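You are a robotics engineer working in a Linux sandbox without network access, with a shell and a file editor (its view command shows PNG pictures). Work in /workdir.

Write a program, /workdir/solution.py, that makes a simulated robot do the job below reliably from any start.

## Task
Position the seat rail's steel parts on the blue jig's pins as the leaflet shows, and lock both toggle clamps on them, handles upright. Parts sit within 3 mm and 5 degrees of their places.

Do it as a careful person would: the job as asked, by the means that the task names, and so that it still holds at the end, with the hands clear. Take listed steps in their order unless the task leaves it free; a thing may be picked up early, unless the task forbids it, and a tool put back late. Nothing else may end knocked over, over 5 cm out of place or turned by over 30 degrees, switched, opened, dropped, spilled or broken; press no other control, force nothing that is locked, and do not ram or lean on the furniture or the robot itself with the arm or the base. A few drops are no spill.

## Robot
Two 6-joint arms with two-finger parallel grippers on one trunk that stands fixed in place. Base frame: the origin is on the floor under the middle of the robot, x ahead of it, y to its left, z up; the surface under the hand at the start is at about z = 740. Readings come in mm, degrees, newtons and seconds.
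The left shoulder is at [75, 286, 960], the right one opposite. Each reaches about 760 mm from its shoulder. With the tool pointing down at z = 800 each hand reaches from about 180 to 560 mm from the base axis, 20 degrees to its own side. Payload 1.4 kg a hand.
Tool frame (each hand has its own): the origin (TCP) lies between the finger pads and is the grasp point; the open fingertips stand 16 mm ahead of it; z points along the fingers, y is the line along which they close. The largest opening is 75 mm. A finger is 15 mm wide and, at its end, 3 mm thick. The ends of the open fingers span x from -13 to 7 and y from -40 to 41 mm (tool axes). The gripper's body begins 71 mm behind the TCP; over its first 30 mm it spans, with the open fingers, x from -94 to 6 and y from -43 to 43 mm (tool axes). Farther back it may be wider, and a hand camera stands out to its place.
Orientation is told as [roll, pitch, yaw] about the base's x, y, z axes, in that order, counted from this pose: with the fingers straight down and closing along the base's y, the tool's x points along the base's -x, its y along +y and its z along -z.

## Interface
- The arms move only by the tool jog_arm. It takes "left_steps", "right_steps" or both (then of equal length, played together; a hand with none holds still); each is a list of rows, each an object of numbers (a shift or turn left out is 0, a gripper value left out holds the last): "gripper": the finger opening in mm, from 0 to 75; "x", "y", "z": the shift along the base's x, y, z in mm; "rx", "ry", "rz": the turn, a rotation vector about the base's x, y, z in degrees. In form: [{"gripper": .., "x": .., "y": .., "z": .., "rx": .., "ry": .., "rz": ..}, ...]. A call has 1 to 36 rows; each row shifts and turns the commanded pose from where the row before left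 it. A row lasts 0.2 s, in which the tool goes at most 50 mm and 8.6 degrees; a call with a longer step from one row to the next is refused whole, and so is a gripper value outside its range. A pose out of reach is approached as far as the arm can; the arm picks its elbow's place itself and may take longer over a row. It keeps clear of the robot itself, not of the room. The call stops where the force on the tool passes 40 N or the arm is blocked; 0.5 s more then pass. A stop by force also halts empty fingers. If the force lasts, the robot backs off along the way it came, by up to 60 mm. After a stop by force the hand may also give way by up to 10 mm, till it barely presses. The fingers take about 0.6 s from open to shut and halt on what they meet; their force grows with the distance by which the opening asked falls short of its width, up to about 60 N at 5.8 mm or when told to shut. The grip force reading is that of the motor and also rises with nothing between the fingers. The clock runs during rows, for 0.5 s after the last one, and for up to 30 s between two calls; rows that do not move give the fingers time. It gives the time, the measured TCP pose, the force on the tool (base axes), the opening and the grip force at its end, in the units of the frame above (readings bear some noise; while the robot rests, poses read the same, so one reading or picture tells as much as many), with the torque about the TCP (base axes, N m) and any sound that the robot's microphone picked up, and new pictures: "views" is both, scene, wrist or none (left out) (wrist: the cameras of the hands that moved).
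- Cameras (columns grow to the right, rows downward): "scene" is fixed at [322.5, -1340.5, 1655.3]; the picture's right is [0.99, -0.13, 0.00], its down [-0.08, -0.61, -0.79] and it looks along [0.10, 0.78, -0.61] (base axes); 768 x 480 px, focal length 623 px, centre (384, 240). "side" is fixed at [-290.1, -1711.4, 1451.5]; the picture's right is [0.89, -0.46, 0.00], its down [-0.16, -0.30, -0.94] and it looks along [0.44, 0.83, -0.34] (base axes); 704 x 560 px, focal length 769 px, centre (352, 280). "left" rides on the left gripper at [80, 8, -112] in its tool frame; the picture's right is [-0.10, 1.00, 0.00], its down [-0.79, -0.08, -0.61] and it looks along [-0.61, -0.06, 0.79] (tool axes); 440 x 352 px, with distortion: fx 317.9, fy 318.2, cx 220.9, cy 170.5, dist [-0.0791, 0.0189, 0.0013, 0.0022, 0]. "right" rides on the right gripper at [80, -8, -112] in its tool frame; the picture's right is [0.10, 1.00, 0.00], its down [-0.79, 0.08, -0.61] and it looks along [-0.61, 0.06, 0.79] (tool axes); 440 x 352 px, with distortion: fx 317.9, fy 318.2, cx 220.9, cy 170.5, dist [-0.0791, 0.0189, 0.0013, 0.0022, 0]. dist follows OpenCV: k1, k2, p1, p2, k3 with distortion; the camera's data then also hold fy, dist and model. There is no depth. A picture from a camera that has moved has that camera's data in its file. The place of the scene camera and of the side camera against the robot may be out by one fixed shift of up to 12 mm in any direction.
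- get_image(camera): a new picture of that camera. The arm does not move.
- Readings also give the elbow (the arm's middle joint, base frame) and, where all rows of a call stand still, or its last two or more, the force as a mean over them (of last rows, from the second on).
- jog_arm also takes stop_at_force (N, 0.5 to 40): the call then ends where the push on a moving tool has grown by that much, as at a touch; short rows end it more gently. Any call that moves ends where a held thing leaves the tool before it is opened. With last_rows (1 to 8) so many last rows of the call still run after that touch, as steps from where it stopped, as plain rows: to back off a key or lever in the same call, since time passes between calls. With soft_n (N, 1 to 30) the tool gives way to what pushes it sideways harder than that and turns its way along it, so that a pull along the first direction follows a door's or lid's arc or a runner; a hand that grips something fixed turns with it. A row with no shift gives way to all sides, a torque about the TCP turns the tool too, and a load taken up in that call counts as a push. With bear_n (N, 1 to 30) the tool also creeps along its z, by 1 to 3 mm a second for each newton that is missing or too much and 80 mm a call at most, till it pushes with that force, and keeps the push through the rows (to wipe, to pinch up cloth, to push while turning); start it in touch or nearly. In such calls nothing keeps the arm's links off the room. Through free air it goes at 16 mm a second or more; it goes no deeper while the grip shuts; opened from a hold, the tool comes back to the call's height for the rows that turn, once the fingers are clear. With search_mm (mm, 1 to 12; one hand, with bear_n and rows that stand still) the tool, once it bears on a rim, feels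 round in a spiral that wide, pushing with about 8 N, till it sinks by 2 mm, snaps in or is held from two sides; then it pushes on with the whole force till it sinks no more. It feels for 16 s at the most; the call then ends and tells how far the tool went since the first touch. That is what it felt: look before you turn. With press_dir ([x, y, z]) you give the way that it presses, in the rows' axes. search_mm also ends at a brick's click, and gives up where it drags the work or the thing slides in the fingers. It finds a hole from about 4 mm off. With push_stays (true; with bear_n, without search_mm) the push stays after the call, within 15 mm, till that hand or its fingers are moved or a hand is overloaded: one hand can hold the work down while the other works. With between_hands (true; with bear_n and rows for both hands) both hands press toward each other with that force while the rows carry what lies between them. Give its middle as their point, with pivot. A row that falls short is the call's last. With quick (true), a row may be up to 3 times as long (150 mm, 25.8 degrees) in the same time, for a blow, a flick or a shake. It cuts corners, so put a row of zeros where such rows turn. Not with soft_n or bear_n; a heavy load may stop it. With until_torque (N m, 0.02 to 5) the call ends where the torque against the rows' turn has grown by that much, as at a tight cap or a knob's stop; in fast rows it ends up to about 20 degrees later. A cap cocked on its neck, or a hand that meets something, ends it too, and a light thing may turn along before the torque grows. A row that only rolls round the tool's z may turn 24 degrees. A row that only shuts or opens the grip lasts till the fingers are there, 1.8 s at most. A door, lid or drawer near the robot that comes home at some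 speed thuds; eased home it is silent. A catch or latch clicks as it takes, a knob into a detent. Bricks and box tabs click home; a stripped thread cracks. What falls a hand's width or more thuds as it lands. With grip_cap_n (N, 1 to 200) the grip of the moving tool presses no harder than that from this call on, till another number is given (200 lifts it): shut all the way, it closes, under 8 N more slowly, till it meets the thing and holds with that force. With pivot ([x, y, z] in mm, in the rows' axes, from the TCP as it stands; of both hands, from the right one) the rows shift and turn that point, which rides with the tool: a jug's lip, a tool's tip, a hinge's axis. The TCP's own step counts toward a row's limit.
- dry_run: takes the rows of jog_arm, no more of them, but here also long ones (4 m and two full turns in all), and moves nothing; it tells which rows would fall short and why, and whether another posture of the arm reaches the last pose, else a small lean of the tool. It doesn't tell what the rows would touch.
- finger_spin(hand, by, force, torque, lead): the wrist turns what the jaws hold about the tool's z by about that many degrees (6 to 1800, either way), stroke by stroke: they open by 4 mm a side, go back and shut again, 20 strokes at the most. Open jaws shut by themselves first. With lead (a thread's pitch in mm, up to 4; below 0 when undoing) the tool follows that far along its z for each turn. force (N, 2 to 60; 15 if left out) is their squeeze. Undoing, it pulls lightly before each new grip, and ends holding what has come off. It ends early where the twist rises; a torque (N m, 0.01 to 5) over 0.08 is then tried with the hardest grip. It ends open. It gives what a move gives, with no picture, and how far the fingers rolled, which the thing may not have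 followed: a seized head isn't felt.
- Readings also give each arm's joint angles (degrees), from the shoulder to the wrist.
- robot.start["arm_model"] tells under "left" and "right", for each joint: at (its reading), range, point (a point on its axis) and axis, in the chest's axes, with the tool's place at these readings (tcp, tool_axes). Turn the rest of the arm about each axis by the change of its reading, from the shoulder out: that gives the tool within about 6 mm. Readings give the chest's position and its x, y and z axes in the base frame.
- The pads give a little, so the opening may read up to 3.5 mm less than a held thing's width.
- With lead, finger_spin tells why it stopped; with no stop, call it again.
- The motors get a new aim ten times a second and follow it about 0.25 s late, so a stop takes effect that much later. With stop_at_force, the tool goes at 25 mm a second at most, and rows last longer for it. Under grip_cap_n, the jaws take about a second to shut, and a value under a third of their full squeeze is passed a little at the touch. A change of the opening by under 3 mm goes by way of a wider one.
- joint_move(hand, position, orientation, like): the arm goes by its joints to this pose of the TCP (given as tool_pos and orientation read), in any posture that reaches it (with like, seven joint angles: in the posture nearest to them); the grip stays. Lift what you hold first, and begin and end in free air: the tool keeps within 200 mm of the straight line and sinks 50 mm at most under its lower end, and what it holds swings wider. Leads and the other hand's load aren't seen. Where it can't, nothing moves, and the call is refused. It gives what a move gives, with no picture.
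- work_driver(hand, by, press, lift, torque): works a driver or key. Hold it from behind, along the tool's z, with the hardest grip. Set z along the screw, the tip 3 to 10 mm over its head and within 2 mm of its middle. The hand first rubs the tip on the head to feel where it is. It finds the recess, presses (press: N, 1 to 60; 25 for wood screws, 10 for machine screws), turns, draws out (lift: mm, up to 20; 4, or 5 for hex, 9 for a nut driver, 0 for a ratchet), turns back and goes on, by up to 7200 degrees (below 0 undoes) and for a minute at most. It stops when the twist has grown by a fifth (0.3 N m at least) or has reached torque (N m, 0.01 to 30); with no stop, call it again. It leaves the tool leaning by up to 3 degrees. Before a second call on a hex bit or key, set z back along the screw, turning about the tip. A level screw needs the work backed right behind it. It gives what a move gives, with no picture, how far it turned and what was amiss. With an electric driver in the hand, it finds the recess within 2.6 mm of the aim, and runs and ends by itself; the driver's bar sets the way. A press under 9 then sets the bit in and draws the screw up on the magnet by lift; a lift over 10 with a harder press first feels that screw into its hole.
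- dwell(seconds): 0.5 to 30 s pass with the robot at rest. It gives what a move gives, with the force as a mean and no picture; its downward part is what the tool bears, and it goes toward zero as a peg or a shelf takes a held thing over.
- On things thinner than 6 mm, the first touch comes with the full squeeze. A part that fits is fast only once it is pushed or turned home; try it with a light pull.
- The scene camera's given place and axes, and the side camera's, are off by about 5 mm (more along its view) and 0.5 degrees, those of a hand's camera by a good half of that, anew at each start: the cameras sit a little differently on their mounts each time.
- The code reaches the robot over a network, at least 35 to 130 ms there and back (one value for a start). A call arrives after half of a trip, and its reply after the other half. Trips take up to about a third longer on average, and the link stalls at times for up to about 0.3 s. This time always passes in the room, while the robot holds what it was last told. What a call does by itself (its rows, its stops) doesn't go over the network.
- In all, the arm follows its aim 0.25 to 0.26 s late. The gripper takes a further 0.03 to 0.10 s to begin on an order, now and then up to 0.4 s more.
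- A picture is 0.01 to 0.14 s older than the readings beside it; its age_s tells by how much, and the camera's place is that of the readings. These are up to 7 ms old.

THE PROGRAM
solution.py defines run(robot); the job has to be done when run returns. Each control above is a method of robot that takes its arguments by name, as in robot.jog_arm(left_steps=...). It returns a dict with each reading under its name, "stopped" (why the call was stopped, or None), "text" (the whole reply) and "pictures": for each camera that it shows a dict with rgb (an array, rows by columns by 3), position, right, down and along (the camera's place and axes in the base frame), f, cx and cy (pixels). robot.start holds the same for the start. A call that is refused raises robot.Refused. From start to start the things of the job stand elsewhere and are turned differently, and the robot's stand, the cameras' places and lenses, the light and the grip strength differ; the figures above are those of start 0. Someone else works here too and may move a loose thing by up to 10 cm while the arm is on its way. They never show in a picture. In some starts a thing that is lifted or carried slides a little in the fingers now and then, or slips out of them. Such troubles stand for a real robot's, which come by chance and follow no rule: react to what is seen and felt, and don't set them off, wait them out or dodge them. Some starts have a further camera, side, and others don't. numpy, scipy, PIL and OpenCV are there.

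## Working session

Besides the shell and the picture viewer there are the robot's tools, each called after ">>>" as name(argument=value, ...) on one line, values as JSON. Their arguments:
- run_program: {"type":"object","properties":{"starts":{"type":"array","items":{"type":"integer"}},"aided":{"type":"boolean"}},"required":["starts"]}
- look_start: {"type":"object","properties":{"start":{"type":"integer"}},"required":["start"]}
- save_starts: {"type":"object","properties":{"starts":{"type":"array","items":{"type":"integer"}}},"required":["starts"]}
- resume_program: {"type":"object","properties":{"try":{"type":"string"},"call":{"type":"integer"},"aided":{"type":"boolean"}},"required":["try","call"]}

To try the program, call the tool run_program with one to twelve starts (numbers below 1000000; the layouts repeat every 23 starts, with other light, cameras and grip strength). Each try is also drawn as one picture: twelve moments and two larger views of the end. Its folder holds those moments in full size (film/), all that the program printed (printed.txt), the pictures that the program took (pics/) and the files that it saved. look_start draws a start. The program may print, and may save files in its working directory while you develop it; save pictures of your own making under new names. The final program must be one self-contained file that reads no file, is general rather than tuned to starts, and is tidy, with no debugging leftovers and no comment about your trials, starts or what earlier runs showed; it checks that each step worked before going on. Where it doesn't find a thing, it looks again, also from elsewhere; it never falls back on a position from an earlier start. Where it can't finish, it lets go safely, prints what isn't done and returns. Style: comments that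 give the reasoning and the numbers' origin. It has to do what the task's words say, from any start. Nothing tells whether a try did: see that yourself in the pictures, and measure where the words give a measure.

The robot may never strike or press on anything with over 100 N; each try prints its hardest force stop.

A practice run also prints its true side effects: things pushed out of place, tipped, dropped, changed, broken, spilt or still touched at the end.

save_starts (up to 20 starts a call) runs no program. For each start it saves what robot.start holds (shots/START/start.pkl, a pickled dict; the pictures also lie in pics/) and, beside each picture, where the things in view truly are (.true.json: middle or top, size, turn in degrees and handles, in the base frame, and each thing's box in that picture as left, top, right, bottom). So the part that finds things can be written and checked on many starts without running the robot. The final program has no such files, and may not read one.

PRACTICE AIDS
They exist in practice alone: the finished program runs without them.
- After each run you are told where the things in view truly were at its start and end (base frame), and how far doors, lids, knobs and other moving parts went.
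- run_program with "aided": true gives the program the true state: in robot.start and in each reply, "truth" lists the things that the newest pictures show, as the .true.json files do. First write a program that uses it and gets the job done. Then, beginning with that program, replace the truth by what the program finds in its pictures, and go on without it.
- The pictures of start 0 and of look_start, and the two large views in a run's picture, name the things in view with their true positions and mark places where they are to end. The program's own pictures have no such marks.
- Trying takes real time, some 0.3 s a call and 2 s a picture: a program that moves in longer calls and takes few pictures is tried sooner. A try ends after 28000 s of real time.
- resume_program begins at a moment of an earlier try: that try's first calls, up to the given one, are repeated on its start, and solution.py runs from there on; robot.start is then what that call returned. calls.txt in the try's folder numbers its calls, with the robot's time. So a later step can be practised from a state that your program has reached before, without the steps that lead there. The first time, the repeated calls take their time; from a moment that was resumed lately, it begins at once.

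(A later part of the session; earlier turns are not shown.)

>>> run_program(starts=[23,24,27,29,30,32,34,35,36,37], aided=true)

```text
start 23: the program ran to its end; ended at 1503 s after 543 calls; force stops 0; side effects: none; picture: runs/043_start23/film.png
truly, at the start (base frame, mm): deep rail channel middle [574.0, 275.0, 753.0], turned -179.0 degrees; shallow closing panel middle [404.0, -606.0, 748.0], turned -94.0 degrees; dark bulkhead middle [405.0, -233.0, 751.0], turned 85.0 degrees; weld nut middle [371.0, -301.0, 745.0], turned 10.0 degrees; seat bracket middle [403.0, 105.0, 759.0], turned -98.0 degrees; dark bulkhead middle [394.0, -48.0, 751.0], turned -98.0 degrees; weld nut middle [347.0, -174.0, 745.0], turned 47.0 degrees; seat bracket middle [546.0, -476.0, 759.0], turned -147.0 degrees; belt bracket middle [393.0, -375.0, 757.0], turned -152.0 degrees; yellow toggle clamp arm middle [532.0, -359.0, 891.0], turned to 88.0 degrees (shut -3.0, open 91.0); red toggle clamp arm middle [532.0, -41.0, 891.0], turned to 88.0 degrees (shut -3.0, open 91.0); red toggle clamp middle [532.0, 23.0, 851.0], turned to 88.0 degrees (shut 0.0, open 88.0); yellow toggle clamp middle [532.0, -423.0, 851.0], turned to 88.0 degrees (shut 0.0, open 88.0)
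truly, at the end (base frame, mm): deep rail channel middle [532.0, -200.0, 787.0], turned -90.0 degrees; shallow closing panel middle [532.0, -200.0, 808.0], turned -90.0 degrees; dark bulkhead middle [532.0, -152.0, 787.0], turned 89.0 degrees; seat bracket middle [532.0, -294.0, 824.0], turned -90.0 degrees; dark bulkhead middle [532.0, -247.0, 787.0], turned -90.0 degrees; seat bracket middle [400.0, -389.0, 759.0], turned 93.0 degrees; belt bracket middle [331.0, -304.0, 757.0], turned 116.0 degrees; red toggle clamp middle [532.0, 23.0, 851.0], turned to 88.0 degrees (shut 0.0, open 88.0); yellow toggle clamp arm middle [532.0, -359.0, 891.0], turned to 88.0 degrees (shut -3.0, open 91.0); yellow toggle clamp middle [532.0, -423.0, 851.0], turned to 88.0 degrees (shut 0.0, open 88.0); red toggle clamp arm middle [532.0, -41.0, 891.0], turned to 88.0 degrees (shut -3.0, open 91.0)
truly, parts that move: yellow toggle clamp arm turns from -3 (shut) to 91 (open) degrees: 88 at the start, 88 to 88 on the way, 88 at the end; red toggle clamp arm turns from -3 (shut) to 91 (open) degrees: 88 at the start, 88 to 88 on the way, 88 at the end; red toggle clamp turns from 0 (shut) to 88 (open) degrees: 88 at the start, 88 to 88 on the way, 88 at the end; yellow toggle clamp turns from 0 (shut) to 88 (open) degrees: 88 at the start, 88 to 88 on the way, 88 at the end
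Trying again: left the tool (injected)
Trying again: left the tool (injected)
Trying again: left the tool (injected)
DEV STOP
END calls 543 clock 1503 cpu 144 real 1291

start 24: the program ran to its end; ended at 1321 s after 441 calls; force stops 0; side effects: none; picture: runs/043_start24/film.png
truly, at the start (base frame, mm): deep rail channel middle [372.0, 55.0, 753.0], turned -88.0 degrees; shallow closing panel middle [420.0, -529.0, 748.0], turned 110.0 degrees; dark bulkhead middle [343.0, -129.0, 751.0], turned -156.0 degrees; weld nut middle [307.0, -249.0, 745.0], turned -14.0 degrees; seat bracket middle [553.0, 186.0, 759.0], turned -123.0 degrees; dark bulkhead middle [466.0, 59.0, 751.0], turned -3.0 degrees; weld nut middle [296.0, -39.0, 745.0], turned -124.0 degrees; seat bracket middle [617.0, -505.0, 759.0], turned -88.0 degrees; belt bracket middle [417.0, -219.0, 757.0], turned -48.0 degrees; yellow toggle clamp arm middle [532.0, -359.0, 891.0], turned to 88.0 degrees (shut -3.0, open 91.0); red toggle clamp arm middle [532.0, -41.0, 891.0], turned to 88.0 degrees (shut -3.0, open 91.0); red toggle clamp middle [532.0, 23.0, 851.0], turned to 88.0 degrees (shut 0.0, open 88.0); yellow toggle clamp middle [532.0, -423.0, 851.0], turned to 88.0 degrees (shut 0.0, open 88.0)
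truly, at the end (base frame, mm): deep rail channel middle [532.0, -200.0, 787.0], turned 90.0 degrees; shallow closing panel middle [420.0, -529.0, 748.0], turned 110.0 degrees; dark bulkhead middle [532.0, -247.0, 787.0], turned -90.0 degrees; weld nut middle [485.0, -190.0, 757.0], turned -66.0 degrees; seat bracket middle [553.0, 186.0, 759.0], turned -123.0 degrees; dark bulkhead middle [532.0, -152.0, 787.0], turned 89.0 degrees; weld nut middle [532.0, -155.0, 782.0], turned 29.0 degrees; seat bracket middle [617.0, -505.0, 759.0], turned -88.0 degrees; belt bracket middle [417.0, -219.0, 757.0], turned -48.0 degrees; red toggle clamp arm middle [532.0, -41.0, 891.0], turned to 88.0 degrees (shut -3.0, open 91.0); red toggle clamp middle [532.0, 23.0, 851.0], turned to 88.0 degrees (shut 0.0, open 88.0); yellow toggle clamp arm middle [532.0, -359.0, 891.0], turned to 88.0 degrees (shut -3.0, open 91.0); leaflet middle [739.0, -96.0, 873.0], turned -78.0 degrees; yellow toggle clamp middle [532.0, -423.0, 851.0], turned to 88.0 degrees (shut 0.0, open 88.0)
truly, parts that move: yellow toggle clamp arm turns from -3 (shut) to 91 (open) degrees: 88 at the start, 88 to 88 on the way, 88 at the end; red toggle clamp arm turns from -3 (shut) to 91 (open) degrees: 88 at the start, 88 to 88 on the way, 88 at the end; red toggle clamp turns from 0 (shut) to 88 (open) degrees: 88 at the start, 88 to 88 on the way, 88 at the end; yellow toggle clamp turns from 0 (shut) to 88 (open) degrees: 88 at the start, 88 to 88 on the way, 88 at the end
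Trying again: left the tool (injected)
Trying again: left the tool (injected)
Trying again: the bulkhead lies otherwise than it seemed
Trying again: left the tool (injected)
Trying again: left the tool (injected)
Trying again: no way to move the nut is within reach
Trying again: no way to move the nut is within reach
Trying again: no way to move the nut is within reach
Trying again: no way to move the nut is within reach
Trying again: no way to move the nut is within reach
Trying again: no way to move the nut is within reach
Trying again: no way to move the nut is within reach
Trying again: no way to move the nut is within reach
Trying again: no way to move the nut is within reach
Trying again: no way to move the nut is within reach
Trying again: no way to move the nut is within reach
Trying again: no way to move the nut is within reach
Trying again: no way to move the nut is within reach
Traceback (most recent call last):
  File "solution.py", line 2228, in work2
    try: work()
         ~~~~^^
  File "solution.py", line 2098, in work
    self.insist(lambda: self.load(kind), lambda: not self.room.vacant(kind))
    ~~~~~~~~~~~^^^^^^^^^^^^^^^^^^^^^^^^^^^^^^^^^^^^^^^^^^^^^^^^^^^^^^^^^^^^^
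  File "solution.py", line 2093, in insist
    raise TimeoutError("too many setbacks")
TimeoutError: too many setbacks

Giving up: too many setbacks
DEV STOP
END calls 441 clock 1321 cpu 415 real 1454

start 27: the program ran to its end; ended at 1475 s after 515 calls; force stops 0; side effects: none; picture: runs/043_start27/film.png
truly, at the start (base frame, mm): deep rail channel middle [414.0, 259.0, 753.0], turned 82.0 degrees; shallow closing panel middle [329.0, -451.0, 748.0], turned 119.0 degrees; dark bulkhead middle [364.0, -19.0, 751.0], turned 75.0 degrees; weld nut middle [302.0, 117.0, 745.0], turned 140.0 degrees; seat bracket middle [655.0, 41.0, 759.0], turned 155.0 degrees; dark bulkhead middle [291.0, -31.0, 751.0], turned 108.0 degrees; weld nut middle [573.0, -258.0, 745.0], turned 71.0 degrees; seat bracket middle [511.0, -487.0, 759.0], turned 146.0 degrees; belt bracket middle [345.0, -133.0, 757.0], turned 114.0 degrees; red toggle clamp arm middle [482.0, -40.0, 891.0], turned to 88.0 degrees (shut -3.0, open 91.0); red toggle clamp middle [482.0, 23.0, 851.0], turned to 88.0 degrees (shut 0.0, open 88.0); yellow toggle clamp arm middle [482.0, -359.0, 891.0], turned to 88.0 degrees (shut -3.0, open 91.0); yellow toggle clamp middle [482.0, -423.0, 851.0], turned to 88.0 degrees (shut 0.0, open 88.0)
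truly, at the end (base frame, mm): deep rail channel middle [482.0, -200.0, 787.0], turned -90.0 degrees; shallow closing panel middle [482.0, -200.0, 808.0], turned 90.0 degrees; dark bulkhead middle [482.0, -152.0, 787.0], turned 89.0 degrees; weld nut middle [482.0, -155.0, 782.0], turned 30.0 degrees; seat bracket middle [482.0, -294.0, 824.0], turned -90.0 degrees; dark bulkhead middle [482.0, -247.0, 787.0], turned -90.0 degrees; seat bracket middle [482.0, -106.0, 824.0], turned 89.0 degrees; belt bracket middle [482.0, -200.0, 822.0], turned 90.0 degrees; yellow toggle clamp middle [482.0, -364.0, 906.0], turned to -0.0 degrees (shut 0.0, open 88.0); yellow toggle clamp arm middle [482.0, -322.0, 843.0], turned to -0.6 degrees (shut -3.0, open 91.0); red toggle clamp arm middle [482.0, -78.0, 843.0], turned to -0.6 degrees (shut -3.0, open 91.0)
truly, parts that move: red toggle clamp arm turns from -3 (shut) to 91 (open) degrees: 88 at the start, -0.6 to 88 on the way, -0.6 at the end; red toggle clamp turns from 0 (shut) to 88 (open) degrees: 88 at the start, -0 to 88 on the way, -0 at the end; yellow toggle clamp arm turns from -3 (shut) to 91 (open) degrees: 88 at the start, -0.6 to 88 on the way, -0.6 at the end; yellow toggle clamp turns from 0 (shut) to 88 (open) degrees: 88 at the start, -0 to 88 on the way, -0 at the end
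Trying again: the channel isn't where it was
Trying again: left the tool (injected)
Trying again: left the tool (injected)
Trying again: the nut lies otherwise than it seemed
Trying again: the nut lies otherwise than it seemed
Trying again: the nut lies otherwise than it seemed
Trying again: left the tool (injected)
All parts are on their pins and both clamps are locked.
END calls 515 clock 1475 cpu 108 real 1283

start 29: the program ran to its end; ended at 1079 s after 375 calls; force stops 0; side effects: none; picture: runs/043_start29/film.png
truly, at the start (base frame, mm): deep rail channel middle [399.0, 86.0, 753.0], turned -91.0 degrees; shallow closing panel middle [347.0, -444.0, 748.0], turned -89.0 degrees; dark bulkhead middle [362.0, -112.0, 751.0], turned -170.0 degrees; weld nut middle [306.0, 43.0, 745.0], turned -162.0 degrees; seat bracket middle [508.0, 185.0, 759.0], turned 102.0 degrees; dark bulkhead middle [316.0, -220.0, 751.0], turned 69.0 degrees; weld nut middle [279.0, -76.0, 745.0], turned -121.0 degrees; seat bracket middle [470.0, -423.0, 759.0], turned -105.0 degrees; belt bracket middle [561.0, -461.0, 757.0], turned 99.0 degrees; red toggle clamp arm middle [532.0, 10.0, 891.0], turned to 88.0 degrees (shut -3.0, open 91.0); yellow toggle clamp arm middle [532.0, -309.0, 891.0], turned to 88.0 degrees (shut -3.0, open 91.0); red toggle clamp middle [532.0, 74.0, 851.0], turned to 88.0 degrees (shut 0.0, open 88.0); yellow toggle clamp middle [532.0, -373.0, 851.0], turned to 88.0 degrees (shut 0.0, open 88.0)
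truly, at the end (base frame, mm): deep rail channel middle [532.0, -150.0, 787.0], turned -90.0 degrees; shallow closing panel middle [532.0, -150.0, 808.0], turned -90.0 degrees; dark bulkhead middle [532.0, -197.0, 787.0], turned -91.0 degrees; weld nut middle [532.0, -195.0, 782.0], turned 147.0 degrees; seat bracket middle [532.0, -56.0, 824.0], turned 90.0 degrees; dark bulkhead middle [532.0, -102.0, 787.0], turned 90.0 degrees; weld nut middle [532.0, -105.0, 782.0], turned -149.0 degrees; seat bracket middle [532.0, -243.0, 824.0], turned -90.0 degrees; belt bracket middle [745.0, -457.0, 757.0], turned -93.0 degrees; yellow toggle clamp arm middle [532.0, -309.0, 891.0], turned to 88.0 degrees (shut -3.0, open 91.0); yellow toggle clamp middle [532.0, -373.0, 851.0], turned to 88.0 degrees (shut 0.0, open 88.0); red toggle clamp arm middle [532.0, 10.0, 891.0], turned to 88.0 degrees (shut -3.0, open 91.0); leaflet middle [732.0, -36.0, 873.0], turned -78.0 degrees; red toggle clamp middle [532.0, 74.0, 851.0], turned to 88.0 degrees (shut 0.0, open 88.0)
truly, parts that move: red toggle clamp arm turns from -3 (shut) to 91 (open) degrees: 88 at the start, 88 to 88 on the way, 88 at the end; yellow toggle clamp arm turns from -3 (shut) to 91 (open) degrees: 88 at the start, 88 to 88 on the way, 88 at the end; red toggle clamp turns from 0 (shut) to 88 (open) degrees: 88 at the start, 88 to 88 on the way, 88 at the end; yellow toggle clamp turns from 0 (shut) to 88 (open) degrees: 88 at the start, 88 to 88 on the way, 88 at the end
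Trying again: left the tool (injected)
Trying again: left the tool (injected)
Trying again: left the tool (injected)
Trying again: no way to move the belt bracket is within reach
Trying again: no way to move the belt bracket is within reach
Trying again: no way to move the belt bracket is within reach
Trying again: no way to move the belt bracket is within reach
Trying again: no way to move the belt bracket is within reach
Trying again: no way to move the belt bracket is within reach
Trying again: no way to move the belt bracket is within reach
Trying again: no way to move the belt bracket is within reach
Trying again: no way to move the belt bracket is within reach
Trying again: no way to move the belt bracket is within reach
Trying again: no way to move the belt bracket is within reach
Trying again: no way to move the belt bracket is within reach
Trying again: no way to move the belt bracket is within reach
Trying again: no way to move the belt bracket is within reach
Trying again: no way to move the belt bracket is within reach
Traceback (most recent call last):
  File "solution.py", line 2228, in work2
    try: work()
         ~~~~^^
  File "solution.py", line 2098, in work
    self.insist(lambda: self.load(kind), lambda: not self.room.vacant(kind))
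    ~~~~~~~~~~~^^^^^^^^^^^^^^^^^^^^^^^^^^^^^^^^^^^^^^^^^^^^^^^^^^^^^^^^^^^^^
  File "solution.py", line 2093, in insist
    raise TimeoutError("too many setbacks")
TimeoutError: too many setbacks

Giving up: too many setbacks
DEV STOP
END calls 375 clock 1079 cpu 113 real 1072

start 30: the program ran to its end; ended at 689 s after 227 calls; force stops 0; side effects: none; picture: runs/043_start30/film.png
truly, at the start (base frame, mm): deep rail channel middle [338.0, 121.0, 753.0], turned 91.0 degrees; shallow closing panel middle [354.0, -472.0, 748.0], turned -96.0 degrees; dark bulkhead middle [399.0, -106.0, 751.0], turned -39.0 degrees; weld nut middle [677.0, -421.0, 745.0], turned -1.0 degrees; seat bracket middle [457.0, 56.0, 759.0], turned 4.0 degrees; dark bulkhead middle [472.0, 147.0, 751.0], turned -52.0 degrees; weld nut middle [441.0, -348.0, 745.0], turned -113.0 degrees; seat bracket middle [638.0, -484.0, 759.0], turned 82.0 degrees; belt bracket middle [390.0, -214.0, 757.0], turned -153.0 degrees; yellow toggle clamp arm middle [532.0, -359.0, 891.0], turned to 88.0 degrees (shut -3.0, open 91.0); red toggle clamp arm middle [532.0, -41.0, 891.0], turned to 88.0 degrees (shut -3.0, open 91.0); red toggle clamp middle [532.0, 23.0, 851.0], turned to 88.0 degrees (shut 0.0, open 88.0); yellow toggle clamp middle [532.0, -423.0, 851.0], turned to 88.0 degrees (shut 0.0, open 88.0)
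truly, at the end (base frame, mm): deep rail channel middle [423.0, -72.0, 761.0], turned 102.0 degrees; shallow closing panel middle [354.0, -472.0, 748.0], turned -96.0 degrees; dark bulkhead middle [318.0, -105.0, 751.0], turned -46.0 degrees; weld nut middle [677.0, -421.0, 745.0], turned -1.0 degrees; seat bracket middle [446.0, 56.0, 765.0], turned 12.0 degrees; dark bulkhead middle [472.0, 147.0, 751.0], turned -52.0 degrees; weld nut middle [441.0, -348.0, 745.0], turned -113.0 degrees; seat bracket middle [638.0, -484.0, 759.0], turned 82.0 degrees; belt bracket middle [390.0, -214.0, 757.0], turned -153.0 degrees; red toggle clamp middle [532.0, 23.0, 852.0], turned to 86.6 degrees (shut 0.0, open 88.0); red toggle clamp arm middle [532.0, -42.0, 890.0], turned to 85.7 degrees (shut -3.0, open 91.0); yellow toggle clamp arm middle [532.0, -359.0, 891.0], turned to 88.0 degrees (shut -3.0, open 91.0); yellow toggle clamp middle [532.0, -423.0, 851.0], turned to 88.0 degrees (shut 0.0, open 88.0)
truly, parts that move: yellow toggle clamp arm turns from -3 (shut) to 91 (open) degrees: 88 at the start, 88 to 88 on the way, 88 at the end; red toggle clamp arm turns from -3 (shut) to 91 (open) degrees: 88 at the start, 85.7 to 88 on the way, 85.7 at the end; red toggle clamp turns from 0 (shut) to 88 (open) degrees: 88 at the start, 86.6 to 88 on the way, 86.6 at the end; yellow toggle clamp turns from 0 (shut) to 88 (open) degrees: 88 at the start, 88 to 88 on the way, 88 at the end
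Trying again: left the tool (injected)
Trying again: no way to move the channel is within reach
Trying again: no way to move the channel is within reach
Trying again: no way to move the channel is within reach
Trying again: no way to move the channel is within reach
Trying again: no way to move the channel is within reach
Trying again: no way to move the channel is within reach
Trying again: no way to move the channel is within reach
Trying again: no way to move the channel is within reach
Trying again: no way to move the channel is within reach
Trying again: no way to move the channel is within reach
Trying again: no way to move the channel is within reach
Trying again: no way to move the channel is within reach
Trying again: no way to move the channel is within reach
Trying again: no way to move the channel is within reach
Trying again: no way to move the channel is within reach
Traceback (most recent call last):
  File "solution.py", line 2228, in work2
    try: work()
         ~~~~^^
  File "solution.py", line 2098, in work
    self.insist(lambda: self.load(kind), lambda: not self.room.vacant(kind))
    ~~~~~~~~~~~^^^^^^^^^^^^^^^^^^^^^^^^^^^^^^^^^^^^^^^^^^^^^^^^^^^^^^^^^^^^^
  File "solution.py", line 2093, in insist
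    raise TimeoutError("too many setbacks")
TimeoutError: too many setbacks

Giving up: too many setbacks
DEV STOP
END calls 227 clock 689 cpu 144 real 699

start 32: the program ran to its end; ended at 842 s after 298 calls; force stops 0; side effects: none; picture: runs/043_start32/film.png
truly, at the start (base frame, mm): deep rail channel middle [293.0, 68.0, 753.0], turned -88.0 degrees; shallow closing panel middle [296.0, -435.0, 748.0], turned -92.0 degrees; dark bulkhead middle [357.0, -163.0, 751.0], turned -155.0 degrees; weld nut middle [546.0, 53.0, 745.0], turned 45.0 degrees; seat bracket middle [615.0, 235.0, 759.0], turned -75.0 degrees; dark bulkhead middle [391.0, 53.0, 751.0], turned 84.0 degrees; weld nut middle [398.0, -264.0, 745.0], turned -62.0 degrees; seat bracket middle [545.0, -533.0, 759.0], turned 106.0 degrees; belt bracket middle [414.0, -463.0, 757.0], turned -152.0 degrees; yellow toggle clamp arm middle [482.0, -359.0, 891.0], turned to 88.0 degrees (shut -3.0, open 91.0); red toggle clamp arm middle [482.0, -41.0, 891.0], turned to 88.0 degrees (shut -3.0, open 91.0); red toggle clamp middle [482.0, 23.0, 851.0], turned to 88.0 degrees (shut 0.0, open 88.0); yellow toggle clamp middle [482.0, -423.0, 851.0], turned to 88.0 degrees (shut 0.0, open 88.0)
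truly, at the end (base frame, mm): deep rail channel middle [482.0, -200.0, 787.0], turned -90.0 degrees; shallow closing panel middle [296.0, -435.0, 748.0], turned -92.0 degrees; dark bulkhead middle [482.0, -153.0, 787.0], turned 90.0 degrees; weld nut middle [482.0, -245.0, 782.0], turned -29.0 degrees; seat bracket middle [615.0, 235.0, 759.0], turned -75.0 degrees; dark bulkhead middle [482.0, -248.0, 787.0], turned -89.0 degrees; weld nut middle [441.0, -183.0, 805.0], turned -90.0 degrees; seat bracket middle [545.0, -533.0, 759.0], turned 106.0 degrees; belt bracket middle [414.0, -463.0, 757.0], turned -152.0 degrees; yellow toggle clamp arm middle [482.0, -359.0, 891.0], turned to 88.0 degrees (shut -3.0, open 91.0); yellow toggle clamp middle [482.0, -423.0, 851.0], turned to 88.0 degrees (shut 0.0, open 88.0); red toggle clamp arm middle [482.0, -41.0, 891.0], turned to 88.0 degrees (shut -3.0, open 91.0); red toggle clamp middle [482.0, 23.0, 851.0], turned to 88.0 degrees (shut 0.0, open 88.0); leaflet middle [702.0, -333.0, 873.0], turned -92.0 degrees
truly, parts that move: yellow toggle clamp arm turns from -3 (shut) to 91 (open) degrees: 88 at the start, 88 to 88 on the way, 88 at the end; red toggle clamp arm turns from -3 (shut) to 91 (open) degrees: 88 at the start, 88 to 88 on the way, 88 at the end; red toggle clamp turns from 0 (shut) to 88 (open) degrees: 88 at the start, 88 to 88 on the way, 88 at the end; yellow toggle clamp turns from 0 (shut) to 88 (open) degrees: 88 at the start, 88 to 88 on the way, 88 at the end
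Trying again: left the tool (injected)
Trying again: left the tool (injected)
Trying again: no way to move the nut is within reach
Trying again: no way to move the nut is within reach
Trying again: no way to move the nut is within reach
Trying again: no way to move the nut is within reach
Trying again: no way to move the nut is within reach
Trying again: no way to move the nut is within reach
Trying again: no way to move the nut is within reach
Trying again: no way to move the nut is within reach
Trying again: no way to move the nut is within reach
Trying again: no way to move the nut is within reach
Trying again: no way to move the nut is within reach
Trying again: no way to move the nut is within reach
Trying again: no way to move the nut is within reach
Traceback (most recent call last):
  File "solution.py", line 2228, in work2
    try: work()
         ~~~~^^
  File "solution.py", line 2098, in work
    self.insist(lambda: self.load(kind), lambda: not self.room.vacant(kind))
    ~~~~~~~~~~~^^^^^^^^^^^^^^^^^^^^^^^^^^^^^^^^^^^^^^^^^^^^^^^^^^^^^^^^^^^^^
  File "solution.py", line 2093, in insist
    raise TimeoutError("too many setbacks")
TimeoutError: too many setbacks

Giving up: too many setbacks
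DEV STOP
END calls 298 clock 842 cpu 249 real 1001

start 34: the program ran to its end; ended at 1511 s after 500 calls; force stops 0; side effects: none; picture: runs/043_start34/film.png
truly, at the start (base frame, mm): deep rail channel middle [380.0, 66.0, 753.0], turned 95.0 degrees; shallow closing panel middle [425.0, -539.0, 748.0], turned 99.0 degrees; dark bulkhead middle [496.0, 72.0, 751.0], turned -108.0 degrees; weld nut middle [570.0, 47.0, 745.0], turned 77.0 degrees; seat bracket middle [541.0, 162.0, 759.0], turned -140.0 degrees; dark bulkhead middle [336.0, -165.0, 751.0], turned 26.0 degrees; weld nut middle [417.0, -177.0, 745.0], turned 81.0 degrees; seat bracket middle [545.0, -551.0, 759.0], turned -57.0 degrees; belt bracket middle [413.0, -251.0, 757.0], turned 41.0 degrees; red toggle clamp arm middle [532.0, -40.0, 891.0], turned to 88.0 degrees (shut -3.0, open 91.0); yellow toggle clamp arm middle [532.0, -359.0, 891.0], turned to 88.0 degrees (shut -3.0, open 91.0); red toggle clamp middle [532.0, 24.0, 851.0], turned to 88.0 degrees (shut 0.0, open 88.0); yellow toggle clamp middle [532.0, -423.0, 851.0], turned to 88.0 degrees (shut 0.0, open 88.0)
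truly, at the end (base frame, mm): deep rail channel middle [532.0, -200.0, 787.0], turned -90.0 degrees; shallow closing panel middle [532.0, -200.0, 808.0], turned 90.0 degrees; dark bulkhead middle [532.0, -247.0, 787.0], turned -90.0 degrees; seat bracket middle [439.0, -83.0, 751.0], turned 164.0 degrees; dark bulkhead middle [532.0, -152.0, 787.0], turned 90.0 degrees; weld nut middle [532.0, -245.0, 782.0], turned 31.0 degrees; seat bracket middle [532.0, -293.0, 824.0], turned -90.0 degrees; belt bracket middle [413.0, -251.0, 757.0], turned 41.0 degrees; red toggle clamp arm middle [532.0, -40.0, 891.0], turned to 88.0 degrees (shut -3.0, open 91.0); red toggle clamp middle [532.0, 24.0, 851.0], turned to 88.0 degrees (shut 0.0, open 88.0); yellow toggle clamp arm middle [532.0, -359.0, 891.0], turned to 88.0 degrees (shut -3.0, open 91.0); leaflet middle [716.0, -150.0, 873.0], turned -88.0 degrees; yellow toggle clamp middle [532.0, -423.0, 851.0], turned to 88.0 degrees (shut 0.0, open 88.0)
truly, parts that move: red toggle clamp arm turns from -3 (shut) to 91 (open) degrees: 88 at the start, 88 to 88 on the way, 88 at the end; yellow toggle clamp arm turns from -3 (shut) to 91 (open) degrees: 88 at the start, 88 to 88 on the way, 88 at the end; red toggle clamp turns from 0 (shut) to 88 (open) degrees: 88 at the start, 88 to 88 on the way, 88 at the end; yellow toggle clamp turns from 0 (shut) to 88 (open) degrees: 88 at the start, 88 to 88 on the way, 88 at the end
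Trying again: left the tool (injected)
Trying again: left the tool (injected)
Trying again: the seat bracket lies otherwise than it seemed
Trying again: no way to move the seat bracket is within reach
Trying again: no way to move the seat bracket is within reach
Trying again: the seat bracket isn't where it was
DEV STOP
END calls 500 clock 1511 cpu 200 real 1361

start 35: the program ran to its end; ended at 733 s after 257 calls; force stops 0; side effects: none; picture: runs/043_start35/film.png
truly, at the start (base frame, mm): deep rail channel middle [382.0, 136.0, 753.0], turned -88.0 degrees; shallow closing panel middle [334.0, -278.0, 748.0], turned -91.0 degrees; dark bulkhead middle [493.0, 156.0, 751.0], turned 123.0 degrees; weld nut middle [299.0, 1.0, 745.0], turned 116.0 degrees; seat bracket middle [518.0, 229.0, 759.0], turned 1.0 degrees; dark bulkhead middle [614.0, 175.0, 751.0], turned 31.0 degrees; weld nut middle [284.0, 125.0, 745.0], turned -115.0 degrees; seat bracket middle [491.0, -346.0, 759.0], turned -179.0 degrees; belt bracket middle [640.0, -368.0, 757.0], turned -3.0 degrees; red toggle clamp arm middle [532.0, 59.0, 891.0], turned to 88.0 degrees (shut -3.0, open 91.0); red toggle clamp middle [532.0, 123.0, 851.0], turned to 88.0 degrees (shut 0.0, open 88.0); yellow toggle clamp arm middle [532.0, -259.0, 891.0], turned to 88.0 degrees (shut -3.0, open 91.0); yellow toggle clamp middle [532.0, -323.0, 851.0], turned to 88.0 degrees (shut 0.0, open 88.0)
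truly, at the end (base frame, mm): deep rail channel middle [532.0, -100.0, 787.0], turned 90.0 degrees; shallow closing panel middle [334.0, -278.0, 748.0], turned -91.0 degrees; dark bulkhead middle [532.0, -53.0, 787.0], turned 90.0 degrees; weld nut middle [540.0, -113.0, 785.0], turned 85.0 degrees; seat bracket middle [518.0, 229.0, 759.0], turned 1.0 degrees; dark bulkhead middle [532.0, -147.0, 787.0], turned -90.0 degrees; weld nut middle [532.0, -55.0, 782.0], turned -149.0 degrees; seat bracket middle [491.0, -346.0, 759.0], turned -179.0 degrees; belt bracket middle [640.0, -368.0, 757.0], turned -3.0 degrees; red toggle clamp arm middle [532.0, 59.0, 891.0], turned to 88.0 degrees (shut -3.0, open 91.0); yellow toggle clamp arm middle [532.0, -259.0, 891.0], turned to 88.0 degrees (shut -3.0, open 91.0); red toggle clamp middle [532.0, 123.0, 851.0], turned to 88.0 degrees (shut 0.0, open 88.0); yellow toggle clamp middle [532.0, -323.0, 851.0], turned to 88.0 degrees (shut 0.0, open 88.0); leaflet middle [786.0, -14.0, 873.0], turned -98.0 degrees
truly, parts that move: red toggle clamp arm turns from -3 (shut) to 91 (open) degrees: 88 at the start, 88 to 88 on the way, 88 at the end; red toggle clamp turns from 0 (shut) to 88 (open) degrees: 88 at the start, 88 to 88 on the way, 88 at the end; yellow toggle clamp arm turns from -3 (shut) to 91 (open) degrees: 88 at the start, 88 to 88 on the way, 88 at the end; yellow toggle clamp turns from 0 (shut) to 88 (open) degrees: 88 at the start, 88 to 88 on the way, 88 at the end
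Trying again: left the tool (injected)
Trying again: left the tool (injected)
Trying again: the nut sits in the fingers otherwise than planned
Trying again: left the tool (injected)
Trying again: no way to move the nut is within reach
Trying again: no way to move the nut is within reach
Trying again: no way to move the nut is within reach
Trying again: no way to move the nut is within reach
Trying again: no way to move the nut is within reach
Trying again: no way to move the nut is within reach
Trying again: no way to move the nut is within reach
Trying again: no way to move the nut is within reach
Trying again: no way to move the nut is within reach
Trying again: no way to move the nut is within reach
Trying again: no way to move the nut is within reach
Trying again: no way to move the nut is within reach
Traceback (most recent call last):
  File "solution.py", line 2228, in work2
    try: work()
         ~~~~^^
  File "solution.py", line 2098, in work
    self.insist(lambda: self.load(kind), lambda: not self.room.vacant(kind))
    ~~~~~~~~~~~^^^^^^^^^^^^^^^^^^^^^^^^^^^^^^^^^^^^^^^^^^^^^^^^^^^^^^^^^^^^^
  File "solution.py", line 2093, in insist
    raise TimeoutError("too many setbacks")
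TimeoutError: too many setbacks

Giving up: too many setbacks
DEV STOP
END calls 257 clock 733 cpu 183 real 851

start 36: the program ran to its end; ended at 1330 s after 462 calls; force stops 0; side effects: none; picture: runs/043_start36/film.png
truly, at the start (base frame, mm): deep rail channel middle [347.0, 99.0, 753.0], turned 81.0 degrees; shallow closing panel middle [328.0, -380.0, 748.0], turned -95.0 degrees; dark bulkhead middle [342.0, -183.0, 751.0], turned -26.0 degrees; weld nut middle [525.0, -384.0, 745.0], turned -72.0 degrees; seat bracket middle [516.0, 216.0, 759.0], turned 145.0 degrees; dark bulkhead middle [359.0, -101.0, 751.0], turned -114.0 degrees; weld nut middle [239.0, -359.0, 745.0], turned -167.0 degrees; seat bracket middle [589.0, -479.0, 759.0], turned 15.0 degrees; belt bracket middle [259.0, -145.0, 757.0], turned 53.0 degrees; red toggle clamp arm middle [482.0, 10.0, 891.0], turned to 88.0 degrees (shut -3.0, open 91.0); red toggle clamp middle [482.0, 73.0, 851.0], turned to 88.0 degrees (shut 0.0, open 88.0); yellow toggle clamp arm middle [482.0, -309.0, 891.0], turned to 88.0 degrees (shut -3.0, open 91.0); yellow toggle clamp middle [482.0, -373.0, 851.0], turned to 88.0 degrees (shut 0.0, open 88.0)
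truly, at the end (base frame, mm): deep rail channel middle [482.0, -150.0, 787.0], turned 90.0 degrees; shallow closing panel middle [482.0, -150.0, 808.0], turned -90.0 degrees; dark bulkhead middle [482.0, -197.0, 787.0], turned -90.0 degrees; weld nut middle [482.0, -105.0, 782.0], turned -88.0 degrees; seat bracket middle [482.0, -244.0, 824.0], turned -90.0 degrees; dark bulkhead middle [482.0, -102.0, 787.0], turned 91.0 degrees; weld nut middle [482.0, -195.0, 782.0], turned -29.0 degrees; seat bracket middle [482.0, -56.0, 824.0], turned 90.0 degrees; belt bracket middle [482.0, -150.0, 822.0], turned 89.0 degrees; yellow toggle clamp middle [482.0, -314.0, 906.0], turned to -0.0 degrees (shut 0.0, open 88.0); yellow toggle clamp arm middle [482.0, -272.0, 843.0], turned to -0.6 degrees (shut -3.0, open 91.0)
truly, parts that move: red toggle clamp arm turns from -3 (shut) to 91 (open) degrees: 88 at the start, -0.6 to 88 on the way, -0.6 at the end; red toggle clamp turns from 0 (shut) to 88 (open) degrees: 88 at the start, -0 to 88 on the way, -0 at the end; yellow toggle clamp arm turns from -3 (shut) to 91 (open) degrees: 88 at the start, -0.6 to 88 on the way, -0.6 at the end; yellow toggle clamp turns from 0 (shut) to 88 (open) degrees: 88 at the start, -0 to 88 on the way, -0 at the end
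Trying again: left the tool (injected)
Trying again: left the tool (injected)
Trying again: left the tool (injected)
All parts are on their pins and both clamps are locked.
END calls 462 clock 1330 cpu 100 real 1235

start 37: the program ran to its end; ended at 1082 s after 361 calls; force stops 0; side effects: none; picture: runs/043_start37/film.png
truly, at the start (base frame, mm): deep rail channel middle [312.0, 46.0, 753.0], turned 98.0 degrees; shallow closing panel middle [334.0, -542.0, 748.0], turned 78.0 degrees; dark bulkhead middle [297.0, -158.0, 751.0], turned 96.0 degrees; weld nut middle [331.0, -227.0, 745.0], turned -83.0 degrees; seat bracket middle [576.0, 29.0, 759.0], turned -39.0 degrees; dark bulkhead middle [364.0, -152.0, 751.0], turned 6.0 degrees; weld nut middle [490.0, 10.0, 745.0], turned 124.0 degrees; seat bracket middle [519.0, -636.0, 759.0], turned -93.0 degrees; belt bracket middle [346.0, -292.0, 757.0], turned -121.0 degrees; red toggle clamp arm middle [482.0, -91.0, 891.0], turned to 88.0 degrees (shut -3.0, open 91.0); yellow toggle clamp arm middle [482.0, -409.0, 891.0], turned to 88.0 degrees (shut -3.0, open 91.0); red toggle clamp middle [482.0, -27.0, 851.0], turned to 88.0 degrees (shut 0.0, open 88.0); yellow toggle clamp middle [482.0, -473.0, 851.0], turned to 88.0 degrees (shut 0.0, open 88.0)
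truly, at the end (base frame, mm): deep rail channel middle [365.0, -268.0, 767.0], turned 97.0 degrees; shallow closing panel middle [334.0, -542.0, 748.0], turned 78.0 degrees; dark bulkhead middle [297.0, -158.0, 751.0], turned 96.0 degrees; weld nut middle [331.0, -227.0, 745.0], turned -83.0 degrees; seat bracket middle [576.0, 29.0, 759.0], turned -39.0 degrees; dark bulkhead middle [348.0, -155.0, 751.0], turned 12.0 degrees; weld nut middle [490.0, 10.0, 745.0], turned 124.0 degrees; seat bracket middle [519.0, -636.0, 759.0], turned -93.0 degrees; belt bracket middle [345.0, -298.0, 763.0], turned -164.0 degrees; yellow toggle clamp arm middle [482.0, -409.0, 891.0], turned to 88.0 degrees (shut -3.0, open 91.0); yellow toggle clamp middle [482.0, -473.0, 851.0], turned to 88.0 degrees (shut 0.0, open 88.0); red toggle clamp arm middle [482.0, -91.0, 891.0], turned to 88.0 degrees (shut -3.0, open 91.0); red toggle clamp middle [482.0, -27.0, 851.0], turned to 88.0 degrees (shut 0.0, open 88.0); leaflet middle [773.0, -287.0, 873.0], turned -85.0 degrees
truly, parts that move: red toggle clamp arm turns from -3 (shut) to 91 (open) degrees: 88 at the start, 88 to 88 on the way, 88 at the end; yellow toggle clamp arm turns from -3 (shut) to 91 (open) degrees: 88 at the start, 88 to 88 on the way, 88 at the end; red toggle clamp turns from 0 (shut) to 88 (open) degrees: 88 at the start, 88 to 88 on the way, 88 at the end; yellow toggle clamp turns from 0 (shut) to 88 (open) degrees: 88 at the start, 88 to 88 on the way, 88 at the end
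Trying again: left the tool (injected)
Trying again: no way to move the channel is within reach
Trying again: no way to move the channel is within reach
Trying again: no way to move the channel is within reach
Trying again: no way to move the channel is within reach
Trying again: no way to move the channel is within reach
Trying again: no way to move the channel is within reach
Trying again: no way to move the channel is within reach
DEV STOP
END calls 361 clock 1082 cpu 226 real 1015
```

```bash
cd /workdir; wc -l src/*; cat dev/build.sh; cat dev/inject dev/limit; ls runs | tail -12
```

```text
   160 src/p1_geometry.py
   139 src/p2_shapes.py
   204 src/p3_kinds.py
   272 src/p4_vision.py
   147 src/p5_belief.py
   124 src/p6_arm.py
   266 src/p7_room.py
   432 src/p8_plan.py
   378 src/p9_job.py
  2122 total
#!/bin/bash
# build.sh            dev build     build.sh TRY CALL   dev build that resumes     build.sh final
cd /workdir
cat src/p*.py > solution.py
if [ "$1" != final ]; then
  if [ -n "$1" ]; then echo "RESUME = ('$1', $2)" >> solution.py; else echo "RESUME = None" >> solution.py; fi
  cat dev/hooks.py $3 >> solution.py
fi
python3 -m py_compile solution.py && rm -rf __pycache__
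0.4
1500
042_start6
042_start8
043_start23
043_start24
043_start27
043_start29
043_start30
043_start32
043_start34
043_start35
043_start36
043_start37
```

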